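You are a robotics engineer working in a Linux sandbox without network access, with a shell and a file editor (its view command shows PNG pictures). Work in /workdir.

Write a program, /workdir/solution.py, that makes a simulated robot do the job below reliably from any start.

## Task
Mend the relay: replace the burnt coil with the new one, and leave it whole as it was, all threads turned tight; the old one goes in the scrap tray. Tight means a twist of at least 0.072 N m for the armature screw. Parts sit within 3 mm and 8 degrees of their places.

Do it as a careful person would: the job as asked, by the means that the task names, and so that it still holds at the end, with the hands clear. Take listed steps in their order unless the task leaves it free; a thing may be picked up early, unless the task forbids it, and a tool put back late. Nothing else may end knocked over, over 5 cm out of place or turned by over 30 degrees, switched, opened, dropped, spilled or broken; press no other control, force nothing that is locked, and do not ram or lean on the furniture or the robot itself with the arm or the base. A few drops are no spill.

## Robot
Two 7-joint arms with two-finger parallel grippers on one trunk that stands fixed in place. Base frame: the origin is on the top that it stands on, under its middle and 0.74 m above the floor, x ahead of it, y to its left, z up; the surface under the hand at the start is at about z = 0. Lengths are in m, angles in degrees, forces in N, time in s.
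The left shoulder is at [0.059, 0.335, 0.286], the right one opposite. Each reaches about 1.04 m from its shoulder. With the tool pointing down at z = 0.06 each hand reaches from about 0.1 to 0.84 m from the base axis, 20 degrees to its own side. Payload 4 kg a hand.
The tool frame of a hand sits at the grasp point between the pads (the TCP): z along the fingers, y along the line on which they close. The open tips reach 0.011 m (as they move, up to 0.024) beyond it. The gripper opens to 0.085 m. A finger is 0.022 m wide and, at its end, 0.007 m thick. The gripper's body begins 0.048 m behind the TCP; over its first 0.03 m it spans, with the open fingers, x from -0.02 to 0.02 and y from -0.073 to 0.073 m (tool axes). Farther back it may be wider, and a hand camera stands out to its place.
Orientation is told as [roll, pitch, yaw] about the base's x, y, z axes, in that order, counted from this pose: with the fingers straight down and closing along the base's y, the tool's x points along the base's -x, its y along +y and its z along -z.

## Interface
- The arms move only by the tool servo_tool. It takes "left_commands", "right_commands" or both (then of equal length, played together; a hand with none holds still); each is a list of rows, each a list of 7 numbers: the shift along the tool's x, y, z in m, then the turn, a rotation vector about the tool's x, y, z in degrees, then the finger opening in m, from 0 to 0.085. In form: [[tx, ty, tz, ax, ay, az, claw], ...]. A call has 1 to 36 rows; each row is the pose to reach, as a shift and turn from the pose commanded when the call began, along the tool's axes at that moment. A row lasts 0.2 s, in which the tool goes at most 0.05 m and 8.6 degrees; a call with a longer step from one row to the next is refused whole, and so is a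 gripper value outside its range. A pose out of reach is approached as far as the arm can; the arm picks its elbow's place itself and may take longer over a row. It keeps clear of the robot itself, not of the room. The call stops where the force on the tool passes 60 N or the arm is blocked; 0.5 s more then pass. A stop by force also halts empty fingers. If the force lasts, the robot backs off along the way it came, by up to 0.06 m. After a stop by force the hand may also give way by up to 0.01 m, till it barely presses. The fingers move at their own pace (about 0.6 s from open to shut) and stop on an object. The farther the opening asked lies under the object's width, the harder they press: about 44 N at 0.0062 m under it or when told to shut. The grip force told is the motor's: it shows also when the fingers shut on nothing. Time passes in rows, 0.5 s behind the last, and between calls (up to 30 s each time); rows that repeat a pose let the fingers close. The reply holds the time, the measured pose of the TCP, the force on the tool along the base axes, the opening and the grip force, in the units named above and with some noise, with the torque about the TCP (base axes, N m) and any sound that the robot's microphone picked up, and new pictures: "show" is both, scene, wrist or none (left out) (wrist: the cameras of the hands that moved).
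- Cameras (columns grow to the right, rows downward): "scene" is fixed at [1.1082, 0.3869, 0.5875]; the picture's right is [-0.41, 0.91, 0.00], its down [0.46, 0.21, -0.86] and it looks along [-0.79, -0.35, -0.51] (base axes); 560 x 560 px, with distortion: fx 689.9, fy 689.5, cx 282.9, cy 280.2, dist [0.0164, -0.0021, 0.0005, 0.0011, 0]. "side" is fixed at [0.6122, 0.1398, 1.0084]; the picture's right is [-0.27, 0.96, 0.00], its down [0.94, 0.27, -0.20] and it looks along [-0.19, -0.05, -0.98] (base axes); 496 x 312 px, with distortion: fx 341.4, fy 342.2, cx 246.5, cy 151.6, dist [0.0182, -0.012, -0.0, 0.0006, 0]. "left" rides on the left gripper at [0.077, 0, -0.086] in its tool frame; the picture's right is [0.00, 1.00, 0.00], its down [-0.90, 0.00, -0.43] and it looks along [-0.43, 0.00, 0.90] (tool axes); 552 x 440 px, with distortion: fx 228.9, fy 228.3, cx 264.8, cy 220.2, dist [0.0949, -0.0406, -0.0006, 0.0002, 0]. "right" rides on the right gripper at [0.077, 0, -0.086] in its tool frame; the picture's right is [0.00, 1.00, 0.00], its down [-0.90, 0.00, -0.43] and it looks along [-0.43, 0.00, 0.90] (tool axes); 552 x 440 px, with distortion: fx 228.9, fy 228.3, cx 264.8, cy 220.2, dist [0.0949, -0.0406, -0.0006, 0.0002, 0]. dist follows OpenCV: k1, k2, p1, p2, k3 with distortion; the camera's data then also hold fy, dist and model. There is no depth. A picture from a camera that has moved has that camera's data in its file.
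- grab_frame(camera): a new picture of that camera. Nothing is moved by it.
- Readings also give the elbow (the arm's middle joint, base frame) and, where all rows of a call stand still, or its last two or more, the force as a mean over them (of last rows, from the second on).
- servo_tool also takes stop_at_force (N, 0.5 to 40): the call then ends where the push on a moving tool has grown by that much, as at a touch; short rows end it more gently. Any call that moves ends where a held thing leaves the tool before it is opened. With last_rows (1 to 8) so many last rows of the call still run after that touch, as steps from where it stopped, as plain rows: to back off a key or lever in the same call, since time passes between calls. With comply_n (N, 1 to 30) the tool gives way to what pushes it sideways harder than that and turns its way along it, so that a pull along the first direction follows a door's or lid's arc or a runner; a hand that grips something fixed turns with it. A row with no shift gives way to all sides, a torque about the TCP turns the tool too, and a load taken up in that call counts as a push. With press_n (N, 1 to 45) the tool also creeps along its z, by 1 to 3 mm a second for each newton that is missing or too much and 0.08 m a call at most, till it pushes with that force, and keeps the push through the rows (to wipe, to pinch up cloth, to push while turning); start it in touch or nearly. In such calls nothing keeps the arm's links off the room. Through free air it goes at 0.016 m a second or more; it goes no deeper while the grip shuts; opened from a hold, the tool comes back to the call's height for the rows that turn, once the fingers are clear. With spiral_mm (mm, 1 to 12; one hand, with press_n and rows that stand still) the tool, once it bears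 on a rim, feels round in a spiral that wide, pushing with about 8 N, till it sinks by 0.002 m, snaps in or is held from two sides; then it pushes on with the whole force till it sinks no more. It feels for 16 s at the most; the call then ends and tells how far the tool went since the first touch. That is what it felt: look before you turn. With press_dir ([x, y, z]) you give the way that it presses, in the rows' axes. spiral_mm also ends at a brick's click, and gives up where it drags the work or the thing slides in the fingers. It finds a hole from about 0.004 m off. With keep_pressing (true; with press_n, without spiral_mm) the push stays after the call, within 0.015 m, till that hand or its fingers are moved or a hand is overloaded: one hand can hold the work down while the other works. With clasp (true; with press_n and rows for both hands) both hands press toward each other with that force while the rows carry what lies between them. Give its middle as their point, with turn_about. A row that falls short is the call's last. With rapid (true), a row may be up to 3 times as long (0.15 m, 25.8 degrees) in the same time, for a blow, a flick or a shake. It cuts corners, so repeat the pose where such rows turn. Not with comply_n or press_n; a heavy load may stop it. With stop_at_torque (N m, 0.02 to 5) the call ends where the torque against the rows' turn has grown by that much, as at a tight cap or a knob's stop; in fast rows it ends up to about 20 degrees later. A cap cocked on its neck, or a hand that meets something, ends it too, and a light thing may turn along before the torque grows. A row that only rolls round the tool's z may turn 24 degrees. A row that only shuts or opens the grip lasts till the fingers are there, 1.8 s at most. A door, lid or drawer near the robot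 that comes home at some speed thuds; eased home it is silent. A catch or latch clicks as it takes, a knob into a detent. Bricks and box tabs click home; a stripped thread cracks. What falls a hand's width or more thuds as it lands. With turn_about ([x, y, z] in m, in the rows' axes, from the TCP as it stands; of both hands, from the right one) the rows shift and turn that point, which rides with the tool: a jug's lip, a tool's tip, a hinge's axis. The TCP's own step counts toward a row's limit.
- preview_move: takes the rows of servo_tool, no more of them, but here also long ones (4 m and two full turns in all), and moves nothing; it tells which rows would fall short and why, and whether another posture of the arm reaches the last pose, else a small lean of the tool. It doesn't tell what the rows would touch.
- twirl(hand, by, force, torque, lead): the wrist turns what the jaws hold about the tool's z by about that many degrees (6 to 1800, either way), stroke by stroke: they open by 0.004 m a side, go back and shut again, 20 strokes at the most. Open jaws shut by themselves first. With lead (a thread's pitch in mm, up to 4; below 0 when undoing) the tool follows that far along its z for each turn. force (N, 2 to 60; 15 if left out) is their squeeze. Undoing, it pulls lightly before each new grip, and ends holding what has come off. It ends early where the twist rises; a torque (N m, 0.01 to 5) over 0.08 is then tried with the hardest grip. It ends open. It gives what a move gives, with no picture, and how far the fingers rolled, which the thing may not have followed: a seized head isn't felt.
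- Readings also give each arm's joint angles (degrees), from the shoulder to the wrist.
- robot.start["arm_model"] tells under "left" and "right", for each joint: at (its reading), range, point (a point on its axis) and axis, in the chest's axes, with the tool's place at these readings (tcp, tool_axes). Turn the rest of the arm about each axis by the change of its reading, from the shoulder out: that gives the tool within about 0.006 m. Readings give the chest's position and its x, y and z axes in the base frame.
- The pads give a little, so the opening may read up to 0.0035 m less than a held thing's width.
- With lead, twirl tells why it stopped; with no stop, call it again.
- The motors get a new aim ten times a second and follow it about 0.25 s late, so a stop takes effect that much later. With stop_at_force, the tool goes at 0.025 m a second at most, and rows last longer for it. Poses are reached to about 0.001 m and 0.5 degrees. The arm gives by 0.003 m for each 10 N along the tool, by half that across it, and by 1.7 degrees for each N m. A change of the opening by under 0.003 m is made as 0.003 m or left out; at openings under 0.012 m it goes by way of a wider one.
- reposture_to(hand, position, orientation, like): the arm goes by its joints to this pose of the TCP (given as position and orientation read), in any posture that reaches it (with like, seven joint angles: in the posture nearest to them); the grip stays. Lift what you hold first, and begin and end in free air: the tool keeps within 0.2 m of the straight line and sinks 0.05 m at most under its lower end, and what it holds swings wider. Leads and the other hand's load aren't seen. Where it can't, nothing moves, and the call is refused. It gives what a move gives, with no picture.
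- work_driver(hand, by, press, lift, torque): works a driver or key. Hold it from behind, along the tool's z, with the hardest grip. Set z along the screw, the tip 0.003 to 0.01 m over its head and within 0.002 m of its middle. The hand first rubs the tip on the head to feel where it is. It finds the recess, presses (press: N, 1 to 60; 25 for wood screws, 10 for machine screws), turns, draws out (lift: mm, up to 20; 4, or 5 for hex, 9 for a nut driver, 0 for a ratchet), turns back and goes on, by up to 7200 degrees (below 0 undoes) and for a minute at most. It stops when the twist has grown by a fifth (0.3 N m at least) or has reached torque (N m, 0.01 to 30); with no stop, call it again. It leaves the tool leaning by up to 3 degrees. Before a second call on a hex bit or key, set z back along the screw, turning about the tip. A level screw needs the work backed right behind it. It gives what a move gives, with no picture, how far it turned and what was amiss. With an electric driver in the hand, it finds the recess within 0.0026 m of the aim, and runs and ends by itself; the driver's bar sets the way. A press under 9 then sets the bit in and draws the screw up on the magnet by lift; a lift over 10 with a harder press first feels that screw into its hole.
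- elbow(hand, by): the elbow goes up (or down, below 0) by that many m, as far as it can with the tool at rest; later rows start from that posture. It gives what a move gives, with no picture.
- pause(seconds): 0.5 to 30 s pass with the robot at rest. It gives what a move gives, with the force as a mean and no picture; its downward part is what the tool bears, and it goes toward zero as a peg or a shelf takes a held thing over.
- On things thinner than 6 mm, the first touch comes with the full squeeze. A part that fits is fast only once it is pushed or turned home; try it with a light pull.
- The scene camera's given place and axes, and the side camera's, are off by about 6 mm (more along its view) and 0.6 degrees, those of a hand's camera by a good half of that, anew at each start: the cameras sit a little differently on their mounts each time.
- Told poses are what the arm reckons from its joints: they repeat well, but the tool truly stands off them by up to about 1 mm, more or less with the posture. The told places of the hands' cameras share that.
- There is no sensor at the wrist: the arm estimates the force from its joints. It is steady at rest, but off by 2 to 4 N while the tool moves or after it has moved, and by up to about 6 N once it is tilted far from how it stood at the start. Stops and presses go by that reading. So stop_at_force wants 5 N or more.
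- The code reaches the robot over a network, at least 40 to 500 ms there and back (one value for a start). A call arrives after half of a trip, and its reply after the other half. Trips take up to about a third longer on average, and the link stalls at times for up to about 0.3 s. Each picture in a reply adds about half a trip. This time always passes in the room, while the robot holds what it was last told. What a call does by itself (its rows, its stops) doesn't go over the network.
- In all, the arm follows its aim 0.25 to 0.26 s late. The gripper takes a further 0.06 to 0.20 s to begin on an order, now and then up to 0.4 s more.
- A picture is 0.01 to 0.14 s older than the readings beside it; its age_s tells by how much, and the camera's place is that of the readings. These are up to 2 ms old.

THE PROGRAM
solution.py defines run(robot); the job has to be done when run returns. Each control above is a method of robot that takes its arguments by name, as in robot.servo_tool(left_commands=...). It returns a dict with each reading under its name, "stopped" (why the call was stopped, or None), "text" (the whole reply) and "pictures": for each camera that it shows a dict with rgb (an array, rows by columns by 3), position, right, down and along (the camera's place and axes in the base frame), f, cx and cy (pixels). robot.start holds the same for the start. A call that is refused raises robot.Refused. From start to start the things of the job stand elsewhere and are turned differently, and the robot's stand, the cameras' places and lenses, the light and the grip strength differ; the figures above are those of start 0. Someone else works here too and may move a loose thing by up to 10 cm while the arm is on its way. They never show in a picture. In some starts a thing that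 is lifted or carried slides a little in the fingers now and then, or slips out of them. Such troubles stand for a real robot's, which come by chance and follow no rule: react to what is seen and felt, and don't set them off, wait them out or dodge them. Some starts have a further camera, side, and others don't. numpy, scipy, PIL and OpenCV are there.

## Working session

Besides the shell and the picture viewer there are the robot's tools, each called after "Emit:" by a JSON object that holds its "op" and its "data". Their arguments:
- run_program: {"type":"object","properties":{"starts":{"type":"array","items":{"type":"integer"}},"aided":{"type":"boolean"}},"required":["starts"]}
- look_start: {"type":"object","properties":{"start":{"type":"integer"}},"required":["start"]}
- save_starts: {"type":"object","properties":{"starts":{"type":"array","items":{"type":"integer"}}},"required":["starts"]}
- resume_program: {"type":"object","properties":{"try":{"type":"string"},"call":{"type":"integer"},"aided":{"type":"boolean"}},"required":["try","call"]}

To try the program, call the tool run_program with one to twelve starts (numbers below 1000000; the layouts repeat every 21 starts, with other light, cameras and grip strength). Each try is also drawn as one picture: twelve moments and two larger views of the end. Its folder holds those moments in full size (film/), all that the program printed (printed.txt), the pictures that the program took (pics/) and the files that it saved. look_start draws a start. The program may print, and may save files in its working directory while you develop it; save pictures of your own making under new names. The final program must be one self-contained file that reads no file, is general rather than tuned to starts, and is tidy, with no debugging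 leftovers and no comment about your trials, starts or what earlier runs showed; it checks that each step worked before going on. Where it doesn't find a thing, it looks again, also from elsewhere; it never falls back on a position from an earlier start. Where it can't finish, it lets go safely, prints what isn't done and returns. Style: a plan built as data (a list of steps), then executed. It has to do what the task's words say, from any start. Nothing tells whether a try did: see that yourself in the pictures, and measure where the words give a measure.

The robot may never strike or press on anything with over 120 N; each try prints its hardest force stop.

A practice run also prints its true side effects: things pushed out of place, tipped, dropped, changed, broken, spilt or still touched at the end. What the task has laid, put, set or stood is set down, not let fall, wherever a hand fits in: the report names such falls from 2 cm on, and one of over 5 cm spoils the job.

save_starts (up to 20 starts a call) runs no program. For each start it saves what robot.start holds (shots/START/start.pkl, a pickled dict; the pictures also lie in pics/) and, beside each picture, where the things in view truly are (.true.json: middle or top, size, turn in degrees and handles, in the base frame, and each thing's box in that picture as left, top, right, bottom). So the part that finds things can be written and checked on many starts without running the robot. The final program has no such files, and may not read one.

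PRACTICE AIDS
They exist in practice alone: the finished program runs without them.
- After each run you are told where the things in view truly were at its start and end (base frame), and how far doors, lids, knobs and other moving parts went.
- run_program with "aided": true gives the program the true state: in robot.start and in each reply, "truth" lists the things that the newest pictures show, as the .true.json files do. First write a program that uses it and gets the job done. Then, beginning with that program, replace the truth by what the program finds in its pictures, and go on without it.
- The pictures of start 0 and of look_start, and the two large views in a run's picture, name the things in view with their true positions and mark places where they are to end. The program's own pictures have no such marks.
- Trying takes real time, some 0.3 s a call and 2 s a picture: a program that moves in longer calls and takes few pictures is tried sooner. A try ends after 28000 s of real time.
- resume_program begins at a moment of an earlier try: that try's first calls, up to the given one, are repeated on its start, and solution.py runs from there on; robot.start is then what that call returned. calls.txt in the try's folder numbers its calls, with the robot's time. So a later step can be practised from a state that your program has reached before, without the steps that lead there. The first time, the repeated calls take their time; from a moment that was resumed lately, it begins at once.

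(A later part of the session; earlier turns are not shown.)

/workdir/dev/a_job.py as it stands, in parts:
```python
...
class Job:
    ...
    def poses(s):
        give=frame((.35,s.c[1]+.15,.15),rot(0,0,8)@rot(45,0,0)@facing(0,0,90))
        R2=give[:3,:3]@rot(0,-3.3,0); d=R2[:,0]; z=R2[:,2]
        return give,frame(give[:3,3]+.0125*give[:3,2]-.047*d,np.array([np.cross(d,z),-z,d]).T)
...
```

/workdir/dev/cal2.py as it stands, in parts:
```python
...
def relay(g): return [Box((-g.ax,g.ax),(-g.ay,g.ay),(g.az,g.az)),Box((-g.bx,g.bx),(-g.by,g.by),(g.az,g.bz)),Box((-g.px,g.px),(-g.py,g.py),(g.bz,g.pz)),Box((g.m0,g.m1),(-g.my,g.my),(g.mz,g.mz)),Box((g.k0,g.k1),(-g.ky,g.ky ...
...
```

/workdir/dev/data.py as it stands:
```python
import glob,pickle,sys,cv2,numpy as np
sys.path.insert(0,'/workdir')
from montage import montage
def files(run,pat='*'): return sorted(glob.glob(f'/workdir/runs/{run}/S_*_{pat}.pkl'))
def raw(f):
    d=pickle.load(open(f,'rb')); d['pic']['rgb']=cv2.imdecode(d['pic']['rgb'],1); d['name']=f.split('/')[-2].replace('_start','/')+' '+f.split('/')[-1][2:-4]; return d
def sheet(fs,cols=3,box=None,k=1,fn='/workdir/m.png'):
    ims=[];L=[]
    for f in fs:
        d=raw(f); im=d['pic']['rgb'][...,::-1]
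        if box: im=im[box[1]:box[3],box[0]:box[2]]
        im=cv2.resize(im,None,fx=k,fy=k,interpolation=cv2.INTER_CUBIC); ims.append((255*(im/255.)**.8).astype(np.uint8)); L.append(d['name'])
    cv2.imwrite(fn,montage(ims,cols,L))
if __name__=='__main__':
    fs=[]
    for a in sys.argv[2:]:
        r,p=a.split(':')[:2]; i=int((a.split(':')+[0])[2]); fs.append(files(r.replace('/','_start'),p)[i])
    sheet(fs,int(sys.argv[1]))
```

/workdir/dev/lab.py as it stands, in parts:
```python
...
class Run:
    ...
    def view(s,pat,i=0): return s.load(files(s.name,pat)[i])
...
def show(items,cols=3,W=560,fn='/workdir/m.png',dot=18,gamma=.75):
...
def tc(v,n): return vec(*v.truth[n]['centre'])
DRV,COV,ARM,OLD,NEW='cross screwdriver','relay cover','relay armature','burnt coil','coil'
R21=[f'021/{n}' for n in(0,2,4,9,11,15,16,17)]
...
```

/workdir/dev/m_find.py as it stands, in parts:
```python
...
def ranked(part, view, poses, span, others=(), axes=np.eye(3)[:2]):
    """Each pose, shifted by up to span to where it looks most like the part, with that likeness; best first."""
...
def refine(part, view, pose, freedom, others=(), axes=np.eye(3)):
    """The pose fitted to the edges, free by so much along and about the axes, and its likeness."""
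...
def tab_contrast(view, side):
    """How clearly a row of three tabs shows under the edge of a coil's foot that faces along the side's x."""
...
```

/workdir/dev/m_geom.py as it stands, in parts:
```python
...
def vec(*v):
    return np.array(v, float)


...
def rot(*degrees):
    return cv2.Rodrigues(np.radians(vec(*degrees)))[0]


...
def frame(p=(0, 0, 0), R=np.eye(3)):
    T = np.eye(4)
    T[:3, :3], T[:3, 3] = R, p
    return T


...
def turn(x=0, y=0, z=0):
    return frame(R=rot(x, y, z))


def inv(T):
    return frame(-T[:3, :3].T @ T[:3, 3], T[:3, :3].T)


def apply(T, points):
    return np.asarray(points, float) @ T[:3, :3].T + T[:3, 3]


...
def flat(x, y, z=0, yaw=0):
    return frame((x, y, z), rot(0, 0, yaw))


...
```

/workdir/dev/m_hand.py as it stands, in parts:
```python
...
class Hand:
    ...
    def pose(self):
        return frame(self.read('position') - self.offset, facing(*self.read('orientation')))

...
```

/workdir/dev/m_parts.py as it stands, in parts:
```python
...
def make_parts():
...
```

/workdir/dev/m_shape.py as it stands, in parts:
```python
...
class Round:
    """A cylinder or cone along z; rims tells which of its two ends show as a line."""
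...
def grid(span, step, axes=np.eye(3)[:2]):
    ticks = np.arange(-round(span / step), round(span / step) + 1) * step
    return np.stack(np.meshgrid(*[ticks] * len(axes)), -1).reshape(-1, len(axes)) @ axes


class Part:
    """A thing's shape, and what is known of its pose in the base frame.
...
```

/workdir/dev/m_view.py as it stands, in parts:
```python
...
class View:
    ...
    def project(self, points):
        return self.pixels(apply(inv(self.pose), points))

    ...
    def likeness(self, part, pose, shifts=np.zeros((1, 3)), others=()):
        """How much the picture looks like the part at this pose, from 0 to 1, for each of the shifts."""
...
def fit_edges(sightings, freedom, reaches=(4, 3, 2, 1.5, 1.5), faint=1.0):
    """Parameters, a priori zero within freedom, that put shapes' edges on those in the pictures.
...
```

View /workdir/start0/pics/000_scene.png

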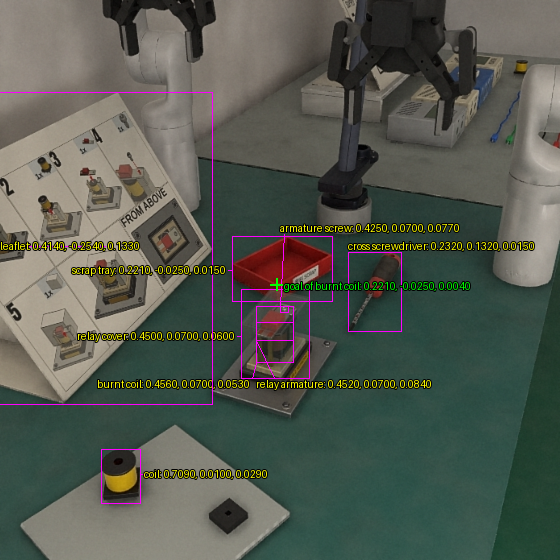

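```bash
cd /workdir && cut -c1-230 runs/021_start4/printed.txt | head -150
```

```text
[2 t9 survey] park right [0.4196, -0.2905, 0.4202] [-0.1, 0.0, -179.9] F [0.7, 1.0, -1.2] w 0.0853 q [ 8  6  2 79  0 95 -6]
[3 t14 survey] POSTURE left [ 9. -0.  9.  0.  0. -0. -0.] []
[19 t52 cover_off] grip cov left [0.5499, 0.1202, 0.0749] [0.0, 0.0, -179.9] F [0.1, -1.1, -0.7] w 0.0548 q [ 23  44   1  86  -1  50 -23]
[20 t53 cover_off] INHAND relay cover left [ 0.1  0.2 14.9]  yaw 180.0 tilt 0 z 0.06
[21 t55 cover_off] TEXT ['heard: pop']
[25 t67 cover_off] down -0.0001 True left [0.6204, 0.3198, 0.0509] [0.0, 0.0, 179.9] F [0.0, -0.9, 0.6] w 0.0548 q [ 1 49  1 80 -1 50  0]
[27 t69 cover_off] TRUE relay cover [0.621, 0.319, 0.036] 180.0 0
[37 t108 undo] over driver right [0.3168, 0.1854, 0.1995] [0.0, 0.3, 144.1] F [-0.9, -0.6, 0.2] w 0.0853 q [  63   41    0   66    1   73 -100]
[44 t121 undo] grip drv right [0.3164, 0.1852, 0.0264] [0.1, -0.3, 143.9] F [-0.3, -0.9, 0.4] w 0.0275 q [ 63  53   0  77   0  50 -99]
[45 t122 undo] INHAND cross screwdriver right [19.3 -0.2 11.3]  yaw -36.0 tilt 0 z 0.015
[53 t136 undo] give right [0.3502, 0.2704, 0.1506] [-0.4, -44.8, 98.2] F [-0.6, 0.3, -0.1] w 0.0275 q [ 49  42  -2  94 -73  32 -70]
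[55 t141 undo] pre take left [0.3373, 0.3557, 0.2284] [42.2, -0.2, -171.9] F [-1.0, -1.0, -1.0] w 0.0505 q [-43  17   0 120 -35  74  54]
[61 t150 undo] taken left [0.3448, 0.3109, 0.1758] [41.2, 0.0, -171.7] F [0.0, 2.2, -0.7] w 0.0292 q [-38  21  -3 128 -42  60  58]
[62 t151 undo] INHAND cross screwdriver left [-0.3  5.8 65. ]  yaw -81.0 tilt 45 z 0.131
[68 t168 undo] SLIDE cross screwdriver left [-1.1  3.6 64.7] [-0.8 -2.2 -0.3] yaw -77.0 tilt 86 z 0.128
[81 t201 undo] stroke 0 k0 e [-1.1 -0.4 -0.2] [-0.2  0.   0.4] L0.1680 end [ 0.7  0.9 80.7] d 155.0 top 0.084 F [-0.2, -0.3, 4.2] Tz 0.0 -0.06 
[90 t219 undo] stroke 1 k0 e [-0.3 -0.1  1. ] [ 0.1  0.4 -0.1] L0.1680 end [ 0.7  0.1 81. ] d 180.0 top 0.085 F [0.1, -0.3, 4.2] Tz -0.06 -0.08 
[98 t236 undo] stroke 2 k0 e [0.7 0.1 0.5] [ 0.7  0.  -0.4] L0.1680 end [ 1.   0.  81.3] d 179.0 top 0.085 F [-0.6, 0.1, 5.6] Tz -0.01 0.01 
[103 t250 undo] stroke 3 k0 e [ 1.1 -0.3  0.7] [-0.2  0.1  0.3] L0.1680 end [ 0.7 -0.1 81.8] d 180.0 top 0.086 F [0.4, -0.2, 5.9] Tz 0.0 -0.01 
[107 t263 undo] stroke 4 k0 e [-0.1  0.3 -0.1] [-0.1  0.3 -0.1] L0.1665 end [ 1.1 -0.1 83.7] d 180.0 top 0.086 F [0.0, -0.7, 5.0] Tz -0.03 -0.1 
[112 t276 undo] stroke 5 k0 e [ 0.7 -0.6  0.3] [0.1 0.3 0.1] L0.1665 end [ 1.  -0.  84.1] d 180.0 top 0.086 F [1.3, 0.0, 5.5] Tz 0.02 -0.05 
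[119 t293 undo] stroke 6 k0 e [0.3 0.2 0.4] [0.4 0.  0. ] L0.1665 end [ 1.1 -0.4 84.2] d 180.0 top 0.087 F [0.7, -0.2, 6.2] Tz 0.01 -0.02 
[127 t310 undo] stroke 7 k0 e [-0.1 -0.4  0.7] [0.7 0.  0. ] L0.1665 end [ 0.9 -0.2 84.8] d 179.0 top 0.087 F [0.0, -0.5, 5.2] Tz -0.15 0.06 
[134 t326 undo] stroke 8 k0 e [-0.7  0.5  0.3] [ 0.5 -0.2  0.3] L0.1665 end [ 1.1 -0.2 85.1] d 180.0 top 0.088 F [0.2, -1.0, 5.0] Tz -0.05 -0.05 
[141 t343 undo] stroke 9 k0 e [ 0.1 -0.4  0.1] [ 0.2 -0.2  0.4] L0.1665 end [ 1.   0.  85.6] d 180.0 top 0.088 F [1.4, -0.4, 4.4] Tz -0.02 -0.04 
[146 t356 undo] stroke 10 k0 e [ 0.4 -0.1  0.3] [0.1 0.  0.2] L0.1665 end [ 1.1 -0.2 86. ] d 179.0 top 0.088 F [0.5, -1.3, 4.7] Tz -0.09 -0.04 
[148 t362 undo] SLIDE cross screwdriver left [ 1.1  4.5 64.9] [2.2 0.9 0.2] yaw 152.0 tilt 86 z 0.192
[153 t373 undo] stroke 11 k0 e [ 0.2 -0.9  0.6] [0.4 0.2 0.4] L0.1665 end [ 0.9 -0.2 86.4] d 180.0 top 0.089 F [0.4, -0.1, 6.3] Tz -0.01 -0.08 
[161 t390 undo] stroke 12 k0 e [ 0.3 -0.3 -0.5] [ 0.  -0.5 -0.3] L0.1665 end [ 1.2 -0.2 86.3] d 181.0 top 0.089 F [-0.3, -1.2, 4.7] Tz 0.02 0.08 
[169 t408 undo] stroke 13 k0 e [0.3 0.3 0.2] [0.2 0.3 0.3] L0.1665 end [ 1.5 -0.3 86.2] d 189.0 top 0.089 F [0.9, 0.6, 5.3] Tz 0.02 -0.12 
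[176 t424 undo] stroke 14 k0 e [0.3 0.6 0.2] [-0.   0.2 -0.6] L0.1665 end [ 0.9 -0.4 86.1] d 177.0 top 0.089 F [1.0, -0.6, 4.0] Tz -0.01 -0.06 
[183 t441 undo] offer left [0.3449, 0.3088, 0.1753] [41.7, 0.0, -172.0] F [-1.3, -0.9, -2.9] w 0.0292 q [-36  22  -1 128 -42  61  59]
[189 t454 undo] back right [0.3501, 0.2703, 0.1499] [0.0, -45.0, 97.7] F [1.0, -0.6, 1.0] w 0.0281 q [ 43  43 -11  94 -68  27 -74]
[191 t457 undo] SLIDE cross screwdriver right [19.8 -0.9  9.2] [ 0.6 -0.7 -2.1] yaw -82.0 tilt 45 z 0.129
[197 t473 undo] down -0.0015 True right [0.3169, 0.1852, 0.0245] [-0.1, 0.1, 143.7] F [-0.3, 1.7, 1.7] w 0.0281 q [ 64  53   2  78  -2  49 -99]
[199 t476 undo] TRUE cross screwdriver [0.333, 0.174, 0.015] -36.0 0
[210 t504 armature_off] grip arm left [0.5578, 0.1199, 0.1024] [-0.2, -0.1, -1.1] F [0.4, -0.7, 0.5] w 0.0219 q [ 20  43  -4  83   3  54 156]
[211 t505 armature_off] INHAND relay armature left [ 5.8  0.1 18.4]  yaw 179.0 tilt 0 z 0.084
[219 t520 armature_off] down -0.0002 True left [0.5508, 0.2205, 0.0253] [0.1, -0.1, 19.8] F [0.4, 0.3, 1.1] w 0.0219 q [ 14  46   2  94  -2  39 149]
[221 t523 armature_off] TRUE relay armature [0.546, 0.218, 0.007] -160.0 0
[221 t523 armature_off] TRUE armature screw [0.52, 0.208, 0.007] -20.0 0
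[229 t544 burnt_out] grip old left [0.5558, 0.1199, 0.0721] [0.0, 0.1, -179.8] F [-0.3, -1.6, 0.1] w 0.0335 q [ 23  45   1  85  -1  50 -22]
[230 t546 burnt_out] INHAND burnt coil left [ 0.2 -0.1 19.1]  yaw -180.0 tilt 0 z 0.053
[234 t554 burnt_out] tray left [0.3242, -0.0044, 0.1298] [0.4, 0.3, -167.2] F [0.4, -0.9, -0.6] w 0.0335 q [ 53  28   3 106  -2  46 -63]
[238 t562 burnt_out] down 0.0002 True left [0.3246, -0.0044, 0.0442] [-0.1, -0.4, -166.8] F [0.2, -0.7, 2.0] w 0.0335 q [ 53  38   2 110  -3  33 -62]
[240 t566 burnt_out] TRUE burnt coil [0.324, -0.004, 0.025] -167.0 0
[241 t567 stage] TRUE coil [0.864, 0.262, 0.024] 140.0 16
[241 t567 stage] pitch -31.977600580292933 -5.181593831893707
[243 t573 stage] far left [0.7869, 0.2684, 0.1897] [0.2, 32.0, 175.1] F [0.0, -1.8, 1.0] w 0.0853 q [ 4 43 -1 74  1 31  0]
[250 t585 stage] MOVED coil [0.864 0.262 0.024] -> [0.869 0.261 0.028] yaw 153.0 tilt 15
[250 t585 stage] grip new left [0.8619, 0.2617, 0.0466] [-0.2, 32.4, 174.4] F [-1.7, -3.4, 5.1] w 0.0356 q [ 4 63 -1 60  1 25  0]
[251 t586 stage] INHAND coil left [-3.9  0.1 19.4]  yaw 153.0 tilt 15 z 0.028
[254 t594 stage] stage left [0.4941, 0.299, 0.13] [0.5, 32.1, -158.8] F [-0.2, -2.0, 0.8] w 0.0356 q [ 50  26  43 134  -4   0 -31]
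[259 t604 stage] down 0.0049 True left [0.4942, 0.2977, 0.0441] [0.4, 32.0, -158.9] F [-0.9, -1.7, 1.8] w 0.0356 q [ 39  40  29 136  -6 -18 -35]
[261 t606 stage] TRUE coil [0.5, 0.3, 0.021] -179.0 0
[275 t636 coil_in] grip new left [0.5003, 0.2999, 0.0253] [0.1, -0.2, -178.9] F [-0.3, -1.0, 0.4] w 0.0359 q [  4  41   1 107  -1  32  -4]
[276 t637 coil_in] INHAND coil left [-1.3 -0.1  4.3]  yaw -179.0 tilt 0 z 0.021
[279 t644 coil_in] TRUE coil [0.554, 0.12, 0.115] 180.0 0
[281 t652 coil_in] insert False left [0.5566, 0.1197, 0.0785] [-0.2, 0.3, -179.8] F [-0.2, -0.5, -0.8] w 0.0359 q [ 24  44   1  85   0  51 -23]
[281 t652 coil_in] TRUE coil [0.556, 0.12, 0.074] -180.0 0
[282 t658 coil_in] insert True left [0.5566, 0.1197, 0.0577] [-0.2, 0.2, -179.8] F [-0.5, -0.8, 0.2] w 0.0359 q [ 24  46   1  86  -1  48 -23]
[282 t658 coil_in] TRUE coil [0.556, 0.119, 0.053] -180.0 0
[284 t660 coil_in] TRUE coil [0.556, 0.119, 0.053] -180.0 0
[295 t691 armature_on] grip arm left [0.5517, 0.2203, 0.0257] [0.0, 0.0, 20.0] F [1.2, -1.3, 0.2] w 0.0219 q [ 11  46  -3  94   3  40 145]
[296 t692 armature_on] INHAND relay armature left [ 6.1 -0.2 18.7]  yaw -160.0 tilt 0 z 0.007
[304 t708 armature_on] down 0.0004 True left [0.558, 0.1194, 0.1029] [0.0, 0.1, 0.0] F [0.6, 0.5, 1.1] w 0.0219 q [ 18  43  -8  83   7  55 152]
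[306 t710 armature_on] TRUE relay armature [0.552, 0.12, 0.084] 180.0 0
[306 t710 armature_on] TRUE armature screw [0.525, 0.12, 0.082] -37.0 0
[310 t726 tighten] over driver right [0.3177, 0.1847, 0.1997] [0.1, 0.1, 143.8] F [-0.2, 0.3, 0.4] w 0.0853 q [ 64  41   2  66  -1  73 -99]
[315 t736 tighten] grip drv right [0.3175, 0.1852, 0.0262] [0.0, 0.1, 144.2] F [-0.7, 0.4, -0.6] w 0.0281 q [ 64  53   0  77   0  50 -99]
[316 t737 tighten] INHAND cross screwdriver right [19.1  0.  11.2]  yaw -36.0 tilt 0 z 0.015
[321 t747 tighten] give right [0.35, 0.2702, 0.1498] [-0.3, -44.8, 98.4] F [0.4, -1.2, -0.9] w 0.0281 q [ 49  42  -1  94 -74  32 -70]
[323 t752 tighten] pre take left [0.3378, 0.3557, 0.2283] [41.4, -0.1, -172.3] F [-0.6, 0.0, -1.3] w 0.05 q [-43  17  -1 120 -34  74  54]
[327 t757 tighten] taken left [0.345, 0.3104, 0.1757] [41.2, 0.2, -171.8] F [-1.4, 3.5, -1.7] w 0.0292 q [-39  21  -4 128 -41  60  58]
[328 t759 tighten] INHAND cross screwdriver left [ 0.2  5.1 66.9]  yaw -82.0 tilt 45 z 0.129
[340 t789 tighten] SLIDE cross screwdriver left [-0.2  3.  65.9] [-0.4 -2.1 -1. ] yaw -30.0 tilt 87 z 0.252
[347 t804 tighten] stroke 0 k0 e [-0.5  0.1 -0.3] [ 0.4  0.2 -0.4] L0.1680 end [ 1.  -0.9 86.3] d 164.0 top 0.088 F [1.1, 0.1, 5.0] Tz -0.06 -0.05 
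[353 t818 tighten] stroke 1 k0 e [-0.2 -0.   0.2] [-0.2 -0.   0.2] L0.1680 end [ 1.2  0.1 86. ] d 179.0 top 0.088 F [0.1, 1.2, 4.8] Tz 0.06 0.05 
[358 t832 tighten] stroke 2 k0 e [-0.2 -0.2 -0.2] [-0.2 -0.2 -0.2] L0.1680 end [ 1.2  0.2 85.6] d 179.0 top 0.088 F [0.9, 0.2, 4.6] Tz -0.01 0.02 
[365 t848 tighten] stroke 3 k0 e [-0.1 -0.7  1. ] [ 0.8 -0.  -0.5] L0.1680 end [ 1.   0.  85.1] d 180.0 top 0.087 F [0.4, 0.7, 6.9] Tz 0.0 -0.02 
[369 t861 tighten] stroke 4 k0 e [ 0.  -0.   0.1] [ 0.  -0.   0.1] L0.1680 end [ 1.5 -0.1 84.8] d 180.0 top 0.087 F [0.4, -0.4, 6.0] Tz -0.06 0.0 
[373 t873 tighten] stroke 5 k0 e [ 0.1 -0.3 -0.2] [ 0.1 -0.3 -0.2] L0.1696 end [ 1.2 -0.1 82.9] d 180.0 top 0.086 F [1.2, 0.4, 4.7] Tz -0.04 -0.1 
[380 t889 tighten] stroke 6 k0 e [-0.5 -0.6  0. ] [ 0.6  0.2 -0.1] L0.1696 end [ 1.2  0.1 82.3] d 180.0 top 0.086 F [0.8, 0.2, 3.0] Tz 0.0 0.08 
[388 t907 tighten] stroke 7 k0 e [ 0.1 -0.5  0.7] [ 0.5  0.7 -0.5] L0.1696 end [ 1.  -0.1 81.9] d 180.0 top 0.086 F [-0.4, -1.4, 6.4] Tz 0.02 -0.06 
[392 t920 tighten] stroke 8 k0 e [ 0.2 -0.1  0.1] [ 0.2 -0.1  0.1] L0.1696 end [ 1.  -0.1 81.5] d 179.0 top 0.085 F [1.6, 0.7, 5.0] Tz -0.1 -0.09 
[397 t934 tighten] stroke 9 k0 e [ 1.   0.2 -0.8] [ 0.2 -0.2  0.2] L0.1696 end [ 0.9  0.1 81. ] d 179.0 top 0.085 F [1.2, 0.9, 3.6] Tz -0.09 -0.03 
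[404 t951 tighten] stroke 10 k0 e [1.1 0.3 0.5] [-0.3  0.6  0.6] L0.1696 end [ 0.8 -0.1 80.4] d 178.0 top 0.084 F [0.5, 0.5, 4.0] Tz -0.14 -0.09 
[411 t968 tighten] stroke 11 k0 e [ 0.4 -0.2 -0.2] [ 0.6 -0.1 -0.1] L0.1696 end [ 0.7  0.  80. ] d 180.0 top 0.084 F [0.2, -0.1, 4.4] Tz 0.0 -0.01 
[419 t982 tighten] stroke 12 k0 e [-0.2 -0.3 -0.2] [0.7 0.2 0.4] L0.1696 end [ 1.3  0.5 80.2] d 36.0 top 0.084 F [0.7, 0.1, 0.3] Tz -0.12 0.02 stopped in row 10 (left hand): the torque grew by the amount asked; the commanded pose 
[420 t984 tighten] tight [-0.07, 0.03, 0.01] 25.999999999999993
[420 t984 tighten] TRUE armature screw [0.525, 0.12, 0.077] -52.0 0
[426 t996 tighten] SLIDE cross screwdriver left [ 0.1  5.  66.1] [0.3 2.  0.2] yaw -82.0 tilt 45 z 0.131
[426 t996 tighten] offer left [0.3445, 0.3105, 0.1768] [42.0, 0.0, -172.3] F [0.2, -0.7, -1.7] w 0.0292 q [-36  22   0 128 -42  62  59]
[431 t1009 tighten] back right [0.3501, 0.2699, 0.1502] [0.0, -44.8, 98.0] F [-1.7, -0.9, -0.4] w 0.0275 q [ 44  43 -10  94 -67  28 -74]
[432 t1010 tighten] SLIDE cross screwdriver right [18.9  0.2  9.2] [-0.2  0.2 -2.1] yaw -82.0 tilt 45 z 0.13
[439 t1028 tighten] down -0.0013 True right [0.3163, 0.1861, 0.0247] [0.0, -0.2, 144.0] F [-0.4, 0.3, 0.4] w 0.0275 q [ 64  53   1  77  -1  50 -98]
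[441 t1031 tighten] TRUE cross screwdriver [0.332, 0.176, 0.015] -36.0 0
[444 t1039 tighten] POSTURE right [ 4. -0.  5.  0. -1. -0.  1.] []
[453 t1057 cover_on] grip cov left [0.6213, 0.3186, 0.0512] [0.0, -0.2, 179.9] F [1.3, -0.3, -0.4] w 0.0548 q [ 0 49 -1 80  1 51 -2]
[454 t1058 cover_on] INHAND relay cover left [-0.2  0.6 15.2]  yaw 180.0 tilt 0 z 0.036
[460 t1074 cover_on] cover touch True left [0.5511, 0.12, 0.0764] [0.0, -0.1, 179.9] F [0.0, -1.7, 0.6] w 0.0548 q [ 22  44  -1  86   1  50 -24]
[460 t1074 cover_on] TRUE relay cover [0.55, 0.12, 0.061] 180.0 0
[461 t1076 cover_on] press 15 left [0.5514, 0.12, 0.0761] [0.0, -0.1, 180.0] F [-4.2, -0.6, 15.6] w 0.0548 q [ 22  44  -1  86   1  50 -24]
[461 t1076 cover_on] TRUE relay cover [0.551, 0.12, 0.061] 180.0 0
[462 t1077 cover_on] TEXT ['heard: snap']
[462 t1077 cover_on] press 30 left [0.551, 0.1199, 0.0744] [0.0, 0.2, -180.0] F [-9.1, 3.0, 28.7] w 0.0548 q [ 22  44  -1  86   1  50 -24]
[462 t1077 cover_on] TRUE relay cover [0.55, 0.12, 0.06] 180.0 0
[463 t1079 cover_on] SLIDE relay cover left [-2.6 -0.1  8.4] [-2.4 -0.7 -6.8] yaw 180.0 tilt 0 z 0.06
[463 t1079 cover_on] press 45 left [0.5526, 0.1199, 0.0684] [0.0, 0.3, -179.9] F [-11.5, 5.5, 44.2] w 0.0556 q [ 22  45  -1  86   1  49 -24]
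[463 t1079 cover_on] TRUE relay cover [0.55, 0.12, 0.06] 180.0 0
[466 t1083 cover_on] TRUE relay cover [0.55, 0.12, 0.06] 180.0 0
[466 t1083 cover_on] TRUE coil [0.556, 0.119, 0.053] -180.0 0
[466 t1083 cover_on] TRUE relay armature [0.552, 0.119, 0.084] 180.0 0
[466 t1083 cover_on] TRUE armature screw [0.525, 0.12, 0.077] -52.0 0
[466 t1083 cover_on] TRUE burnt coil [0.324, -0.004, 0.025] -167.0 0
[466 t1083 cover_on] TRUE cross screwdriver [0.332, 0.176, 0.015] -36.0 0
END 466 1083.3 elbow -0.3301
```

```bash
cd /workdir && ./py dev/data.py 4 021/4:survey_near 021/4:survey_far 021/4:cal0 021/4:drv_far 021/4:give 021/4:tip0 021/4:tip90 021/4:hover0 021/4:loose 021/4:tabs0 021/4:tabs1 021/4:new_over && cat /tmp/f1.py /tmp/f2.py /tmp/f3.py dev/tip.py
```

```text
from lab import *
LEVEL=(.004,.004,0,0,0,5)
items=[]
for n in R21:
    for cal in(False,):
        r=Run(n,cal); P=make_parts(); T=r.view('done').truth if 0 else r.view('parked_cov').truth; T0=r.view('survey_far').truth
        for nm,tn,pat in(('relay',COV,'survey_near'),('tray','scrap tray','survey_near'),('driver',DRV,'survey_near'),('new coil',NEW,'survey_far'),('new coil',NEW,'survey_near'),('armature',ARM,'survey_near')):
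            v=r.view(pat); p=P[nm]; t=time.time(); G=list(guesses(p,v,p.lying,vec(.45,.15),.62)); R=ranked(p,v,G,.015)
            if not R: print(n,nm,'none'); continue
            s,Q=refine(p,[v],R[0][1],LEVEL); c=apply(Q,p.middle); tr=T0.get(tn) or T[tn]
            other=next((round(a,2) for a,b in R if norm(apply(b,p.middle)-c)>.03),0)
            print(n,nm,len(G),f'{R[0][0]:.2f} {s:.2f} other {other}','err',((c-tr['centre'])*1e3)[:2].round(0),round(wrap(heading(Q@inv(p.lying[0]))-tr['yaw'],min(p.period,180))),f'{time.time()-t:.1f}s')
from lab import *
rng=np.random.default_rng(0)
for n in R21:
    r0=Run(n)
    for side,pat in(('left','cal?'),('right','rcal?')):
        r=Run(n,False); rel=make_parts()['relay']; V=r.views(pat)[:5]; t=time.time()
        rel.pose=shift(*rng.normal(0,.005,2))@r0.relay[side]@turn(z=rng.normal(0,1.5))
        s,Q=calibrate(r.h[side],rel,V); D=inv(r0.h[side].mount)@r.h[side].mount
        print(n,side,f'{s:.2f}',(Q-r0.relay[side])[:3,3]*1e3,round(heading(Q),2),D[:3,3]*1e3,rotvec(D),f'{time.time()-t:.1f}s')
from lab import *
LEVEL=(.004,.004,0,0,0,5)
P=make_parts(); items=[]
def tpose(v,nm,tn,r):
    t=v.truth[tn]; c=vec(*t['centre']); off=r.relay[v.hand.side][:3,3]*[1,1,0]; off=off-np.round(off,2); c=c+off
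    if nm=='cover': return flat(c[0],c[1],0 if c[2]<.05 else .025,t['yaw'])
    if nm=='armature': return flat(c[0],c[1],0 if c[2]<.05 else .077,t['yaw']+180)@shift(.006)
    if nm=='driver': return flat(c[0],c[1],0,t['yaw'])@P[nm].lying[0]
    return flat(c[0],c[1],c[2]-.021,t['yaw'])
for nm,tn,k in(('cover',COV,'cov'),('armature',ARM,'arm'),('burnt coil',OLD,'old'),('new coil',NEW,'new'),('driver',DRV,'drv')):
  p=P[nm]
  for n in('021/2','021/4','021/15','021/16','021/17'):
    r=Run(n); F=files(r.name); oth=[]
    for i,f in enumerate(F):
        if not f.endswith(f'grip_{k}.pkl'): continue
        pre,at,g=r.load(F[i-2]),r.load(F[i-1]),r.load(f); Q=tpose(at,nm,tn,r); out=[]
        for v in(pre,at):
            G=[about(p,shift(.004,-.003)@Q,turn(z=a)) for a in(-8,-4,0,4,8)]
            s,Q1=refine(p,[v],ranked(p,v,G,.01)[0][1],LEVEL); out+=[f'{s:.2f}',((apply(Q1,p.middle)-apply(Q,p.middle))*1e3)[:2].round(1),round(wrap(twist_about_z(Q1[:3,:3]@Q[:3,:3].T)),1)]
        H=inv(at.tool)@Q1; H[1,3]=0; out+=['|']
        if np.abs(H[:3,:3]).max(0).min()>.99 and nm!='driver': H[:3,:3]=np.round(H[:3,:3])
        for f2 in F[i:i+4]:
            v=r.load(f2)
            if v.width>g.width+.003 or v.hand.side!=g.hand.side: break
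            s,H1=in_fingers(p,v,H); out+=[v.name.split()[1][4:8],f'{s:.2f}',((apply(H1,p.middle)-apply(H,p.middle))*1e3)[::2].round(1),round(rotvec(H1[:3,:3]@H[:3,:3].T)[1],1)]
            if n=='021/4' and len(items)<12 and 'low' not in f2: items.append((v,[ov(v,p.solids,v.tool@H1,4)],None))
        print(n[4:],k,*out)
show(items,4,480,dot=16)
from lab import *
def held(x): 
    tip=vec(0,0,.168)+x[:3]; return frame(tip,rot(*np.degrees([-tip[1],tip[0],0])/tip[2]))
for n in R21:
    r=Run(n); off=r.relay['right'][:3,3]-r.relay['left'][:3,3]
    for k in range(len(files(r.name,'tip-90'))):
        V=[r.view(p,k-len(files(r.name,'tip-90'))) if n!='021/0' else None for p in('tip0','tip90','tip-90')]
        if V[0] is None: continue
        out=[]
        for sol in(BLADE[:2]+[Round(2.8,(-20,-15.4),rims=(False,True))],BLADE):
            x,sh=fit_edges(sol,V,lambda x,v:frame(off+x[3:])@v.poses['left']@held(x),[.003,.003,.004,.0007,.0007,.0007],(7,5,4,3,2,1.5,1.5))
            out+=[x*1e3,round(sh,2)]
        v=V[0]; print(n,k,*out,'true',(apply(inv(v.poses['left']),tc(v,DRV))[2]+.1023-.168).round(4))
```

View /workdir/m.png

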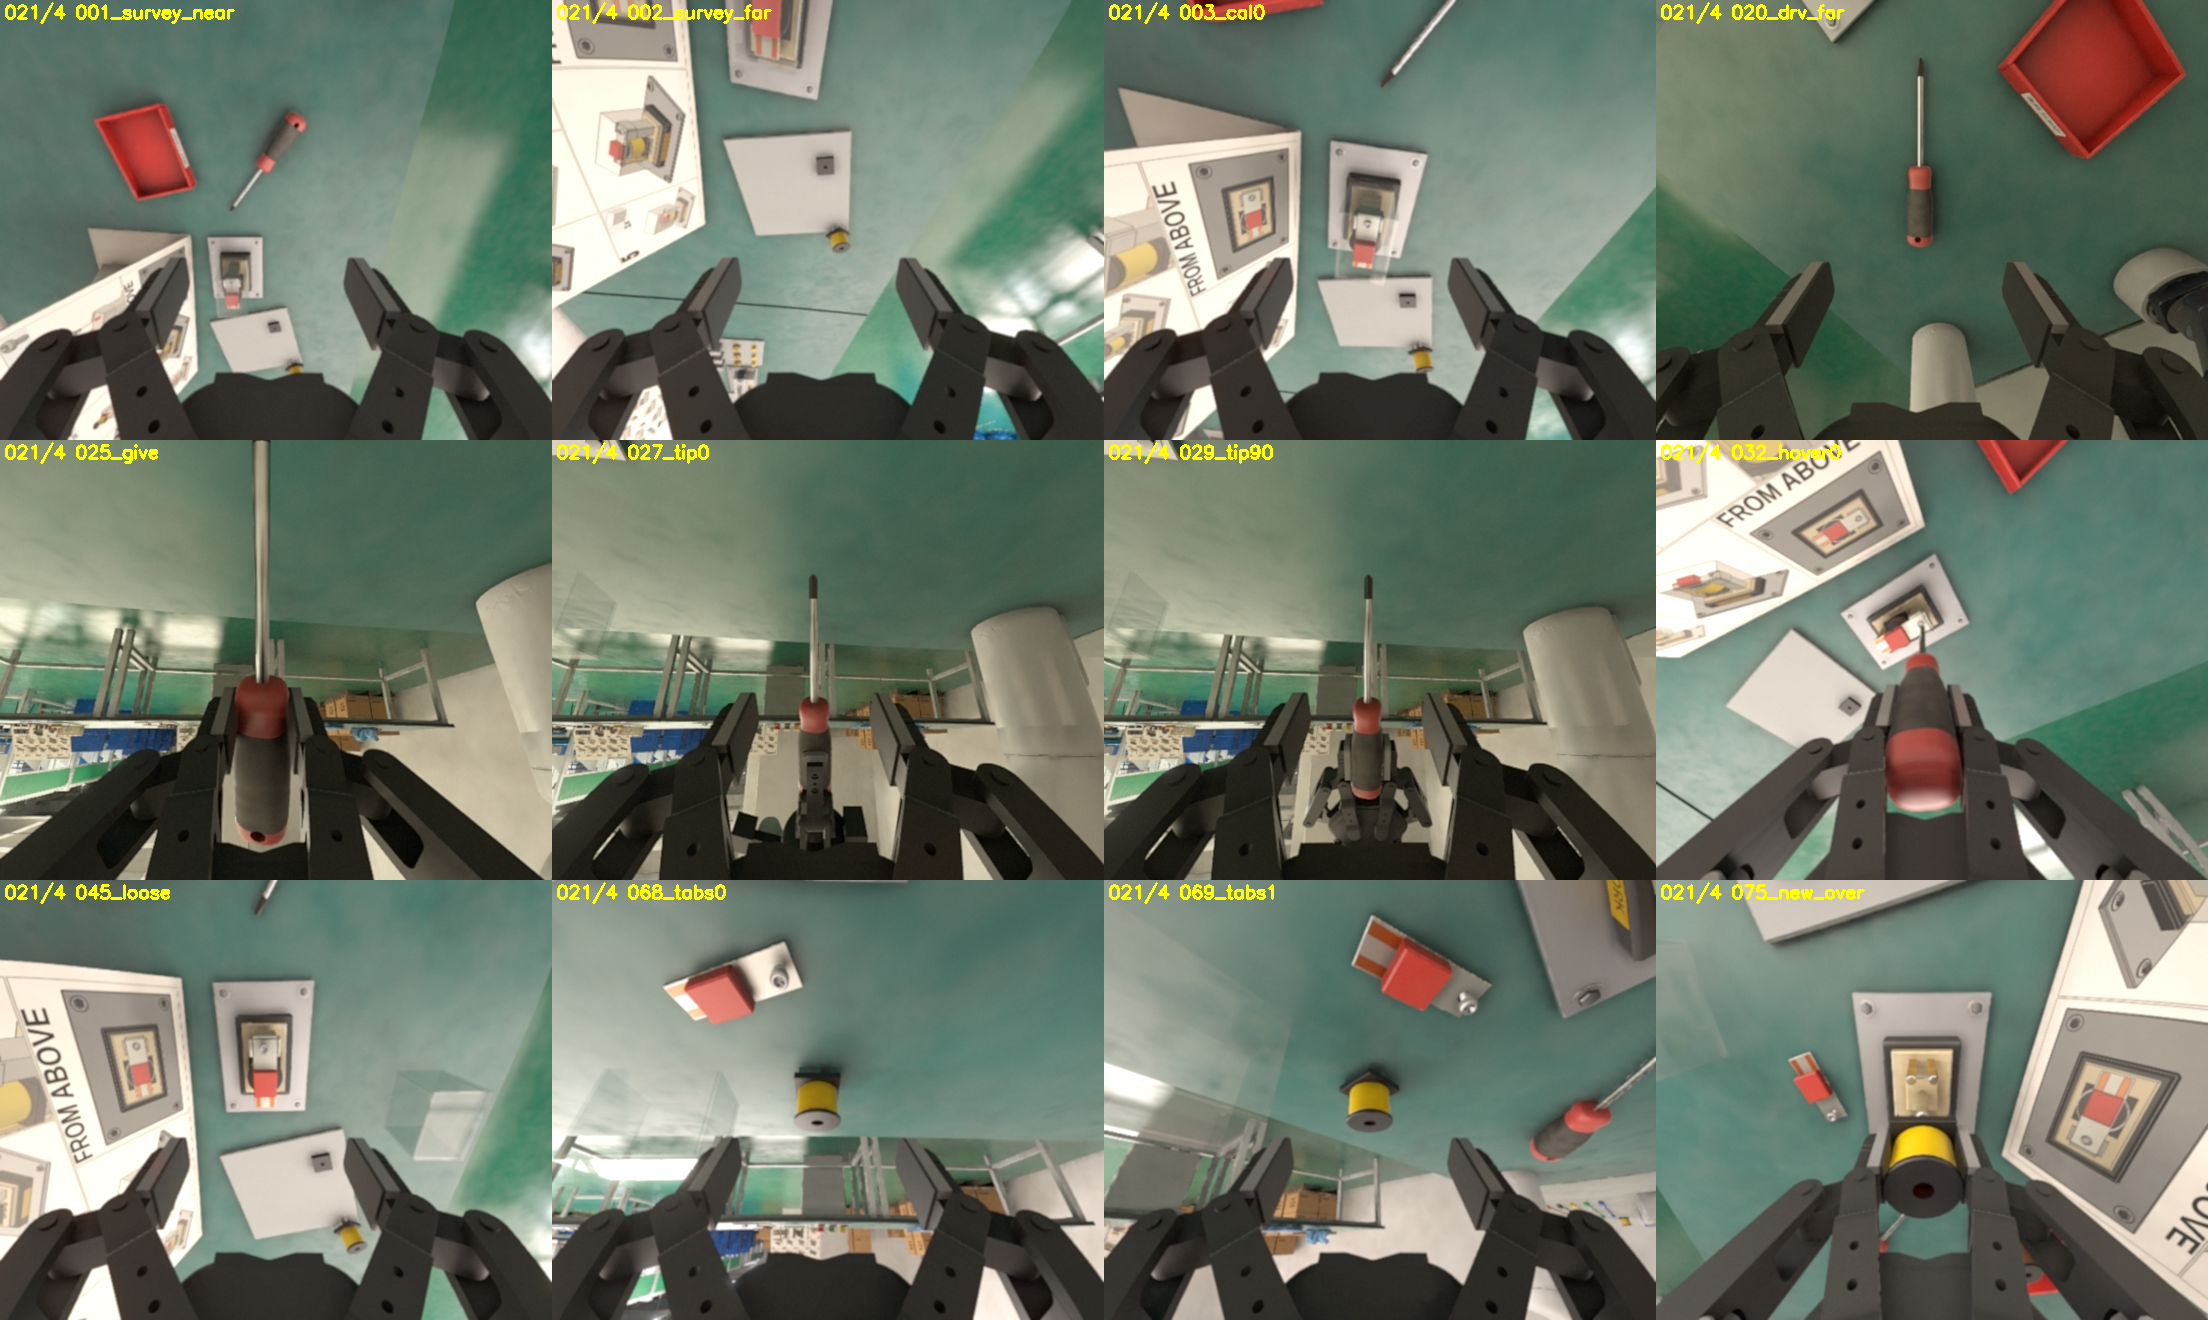

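```bash
cd /workdir && cat > /tmp/t1.py <<'EOF'
from lab import *
LEVEL=(.004,.004,0,0,0,5)
items=[]
for n in R21:
    r=Run(n); P=make_parts(); p=P['new coil']
    if not files(r.name,'tabs0'): continue
    out=[]
    for k in('tabs0','tabs2'):
        v=r.view(k); t=v.truth[NEW]; c=vec(*t['centre']); Q=flat(c[0],c[1],0,t['yaw'])
        s,Q=refine(p,v,ranked(p,v,[Q],.008)[0][1],LEVEL)
        eye=apply(inv(Q),v.pose[:3,3]); a=round(math.degrees(math.atan2(eye[1],eye[0]))/90)*90
        out+=[k,f'{s:.2f}',a,round(tab_contrast(v,Q@turn(z=a)),3)]
        u=v.project(apply(Q,[[0,0,.012]]))[0]
        items.append((v,[v.project(apply(Q@turn(z=a),[[.015,y,z] for y in(-.0095,.0095) for z in(.001,.005)]))],[int(u[0]-40),int(u[1]-35),int(u[0]+40),int(u[1]+45)]))
    print(n,t['yaw'],*out)
show(items,4,480,dot=30,gamma=.5)
EOF
./py /tmp/t1.py; grep -h "coil_in\] TRUE coil" runs/021_*/printed.txt | awk '{print $NF, $(NF-1), $(NF-2)}' | grep 0.053 | sort | uniq -c
cat > /tmp/t2.py <<'EOF'
from lab import *
END=Part('end',BLADE[:2]+[Round(2.8,(-20,-15.4),rims=(False,True))])
SH=Part('shaft',BLADE[:2]+[Round(2.8,(-45,-15.4),rims=(False,True))])
def held(tip): return frame(tip,rot(*np.degrees([-tip[1],tip[0],0])/tip[2]))
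rng=np.random.default_rng(0)
for n in R21:
    r=Run(n); off=r.relay['right'][:3,3]-r.relay['left'][:3,3]; N=len(files(r.name,'tip-90'))
    for k in range(N):
        if n=='021/0': continue
        V=[r.view(p,k-N) for p in('tip0','tip90','tip-90')]; T=[frame(off)@v.poses['left'] for v in V]
        out=[]; t=time.time()
        for rep in range(2):
            tip=vec(0,0,.168)+rng.uniform(-.006,.006,3)*rep
            sh=grid(.011,.001,np.eye(3))
            sc=sum(v.likeness(SH,L@held(tip),sh@L[:3,:3].T) for v,L in zip(V,T))/3
            tip=tip+sh[sc.argmax()]
            x=fit_edges([(v,END.solids,lambda x,L=L:frame(x[3:])@L@held(tip+x[:3]),None) for v,L in zip(V,T)],[.002]*3+[.0007]*3,(3,2,1.5,1.5))
            out+=[f'{sc.max():.2f}',(tip-[0,0,.168])*1e3,(tip+x[:3]-[0,0,.168])*1e3]
        v=V[0]; print(n,k,*out,'true',((apply(inv(v.poses['left']),tc(v,DRV))[2]+.1023-.168)*1e3).round(1),f'{time.time()-t:.1f}s')
EOF
./py /tmp/t2.py
```

```text
021/2 90.0 tabs0 0.60 -180 0.09 tabs2 0.59 -90 0.177
021/4 -179.0 tabs0 0.63 90 0.483 tabs2 0.56 180 0.018
021/15 -89.0 tabs0 0.51 0 0.127 tabs2 0.53 90 0.21
021/16 -89.0 tabs0 0.62 0 0.146 tabs2 0.55 90 0.193
      4 0 -180.0 0.053]
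      4 0 0.0 0.053]
021/2 0 0.46 [ 0. -1. -2.] [ 0.57 -0.42 -1.22] 0.47 [ 0.2  -0.24 -2.05] [ 0.61 -0.37 -1.23] true 0.1 1.2s
021/2 1 0.48 [-2.  0. -2.] [-1.77 -0.06 -1.18] 0.50 [-1.78 -0.21 -1.97] [-1.76 -0.07 -1.18] true 0.1 1.0s
021/4 0 0.53 [ 1.  1. -2.] [ 0.51  1.1  -1.03] 0.51 [ 1.11  1.36 -1.5 ] [ 0.52  1.13 -0.97] true -0.8 0.9s
021/4 1 0.48 [0. 0. 0.] [-0.11  0.31  0.62] 0.48 [ 0.49  1.05 -0.23] [0.08 0.75 0.58] true 1.2 1.0s
021/9 0 0.45 [-1.  1. -1.] [-0.46  0.88  0.5 ] 0.48 [-0.23  1.23 -0.19] [-0.42  0.87  0.59] true 0.9 1.0s
021/9 1 0.49 [ 4. -2.  1.] [ 3.9  -1.35  1.35] 0.49 [ 3.66 -1.7   0.72] [ 3.88 -1.33  1.32] true 1.0 0.9s
021/11 0 0.50 [-1.  1.  0.] [-1.08  0.81  0.8 ] 0.48 [-1.71  0.86 -0.14] [-1.18  0.81  0.79] true 0.9 0.9s
021/15 0 0.41 [-1.  0. -2.] [-1.11 -0.33 -0.74] 0.41 [-1.32 -0.27 -1.52] [-1.51 -0.35 -0.71] true 0.6 1.1s
021/15 1 0.42 [-2.  2.  0.] [-1.66  1.44  0.68] 0.42 [-1.13  1.52 -0.3 ] [-1.65  1.39  0.63] true 1.7 1.0s
021/16 0 0.52 [ 1.  0. -1.] [ 0.46 -0.15 -0.  ] 0.50 [ 1.56 -0.23 -1.38] [ 0.5  -0.15 -0.04] true -0.1 1.0s
021/16 1 0.53 [-1.  0.  0.] [-0.67  0.1   1.12] 0.52 [-0.04 -0.42  0.06] [-0.6   0.1   1.13] true 1.0 0.9s
021/17 0 0.47 [-2.  0. -1.] [-1.86 -0.37 -0.11] 0.47 [-1.73 -0.45 -0.87] [-1.84 -0.4  -0.09] true -0.2 1.0s
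```

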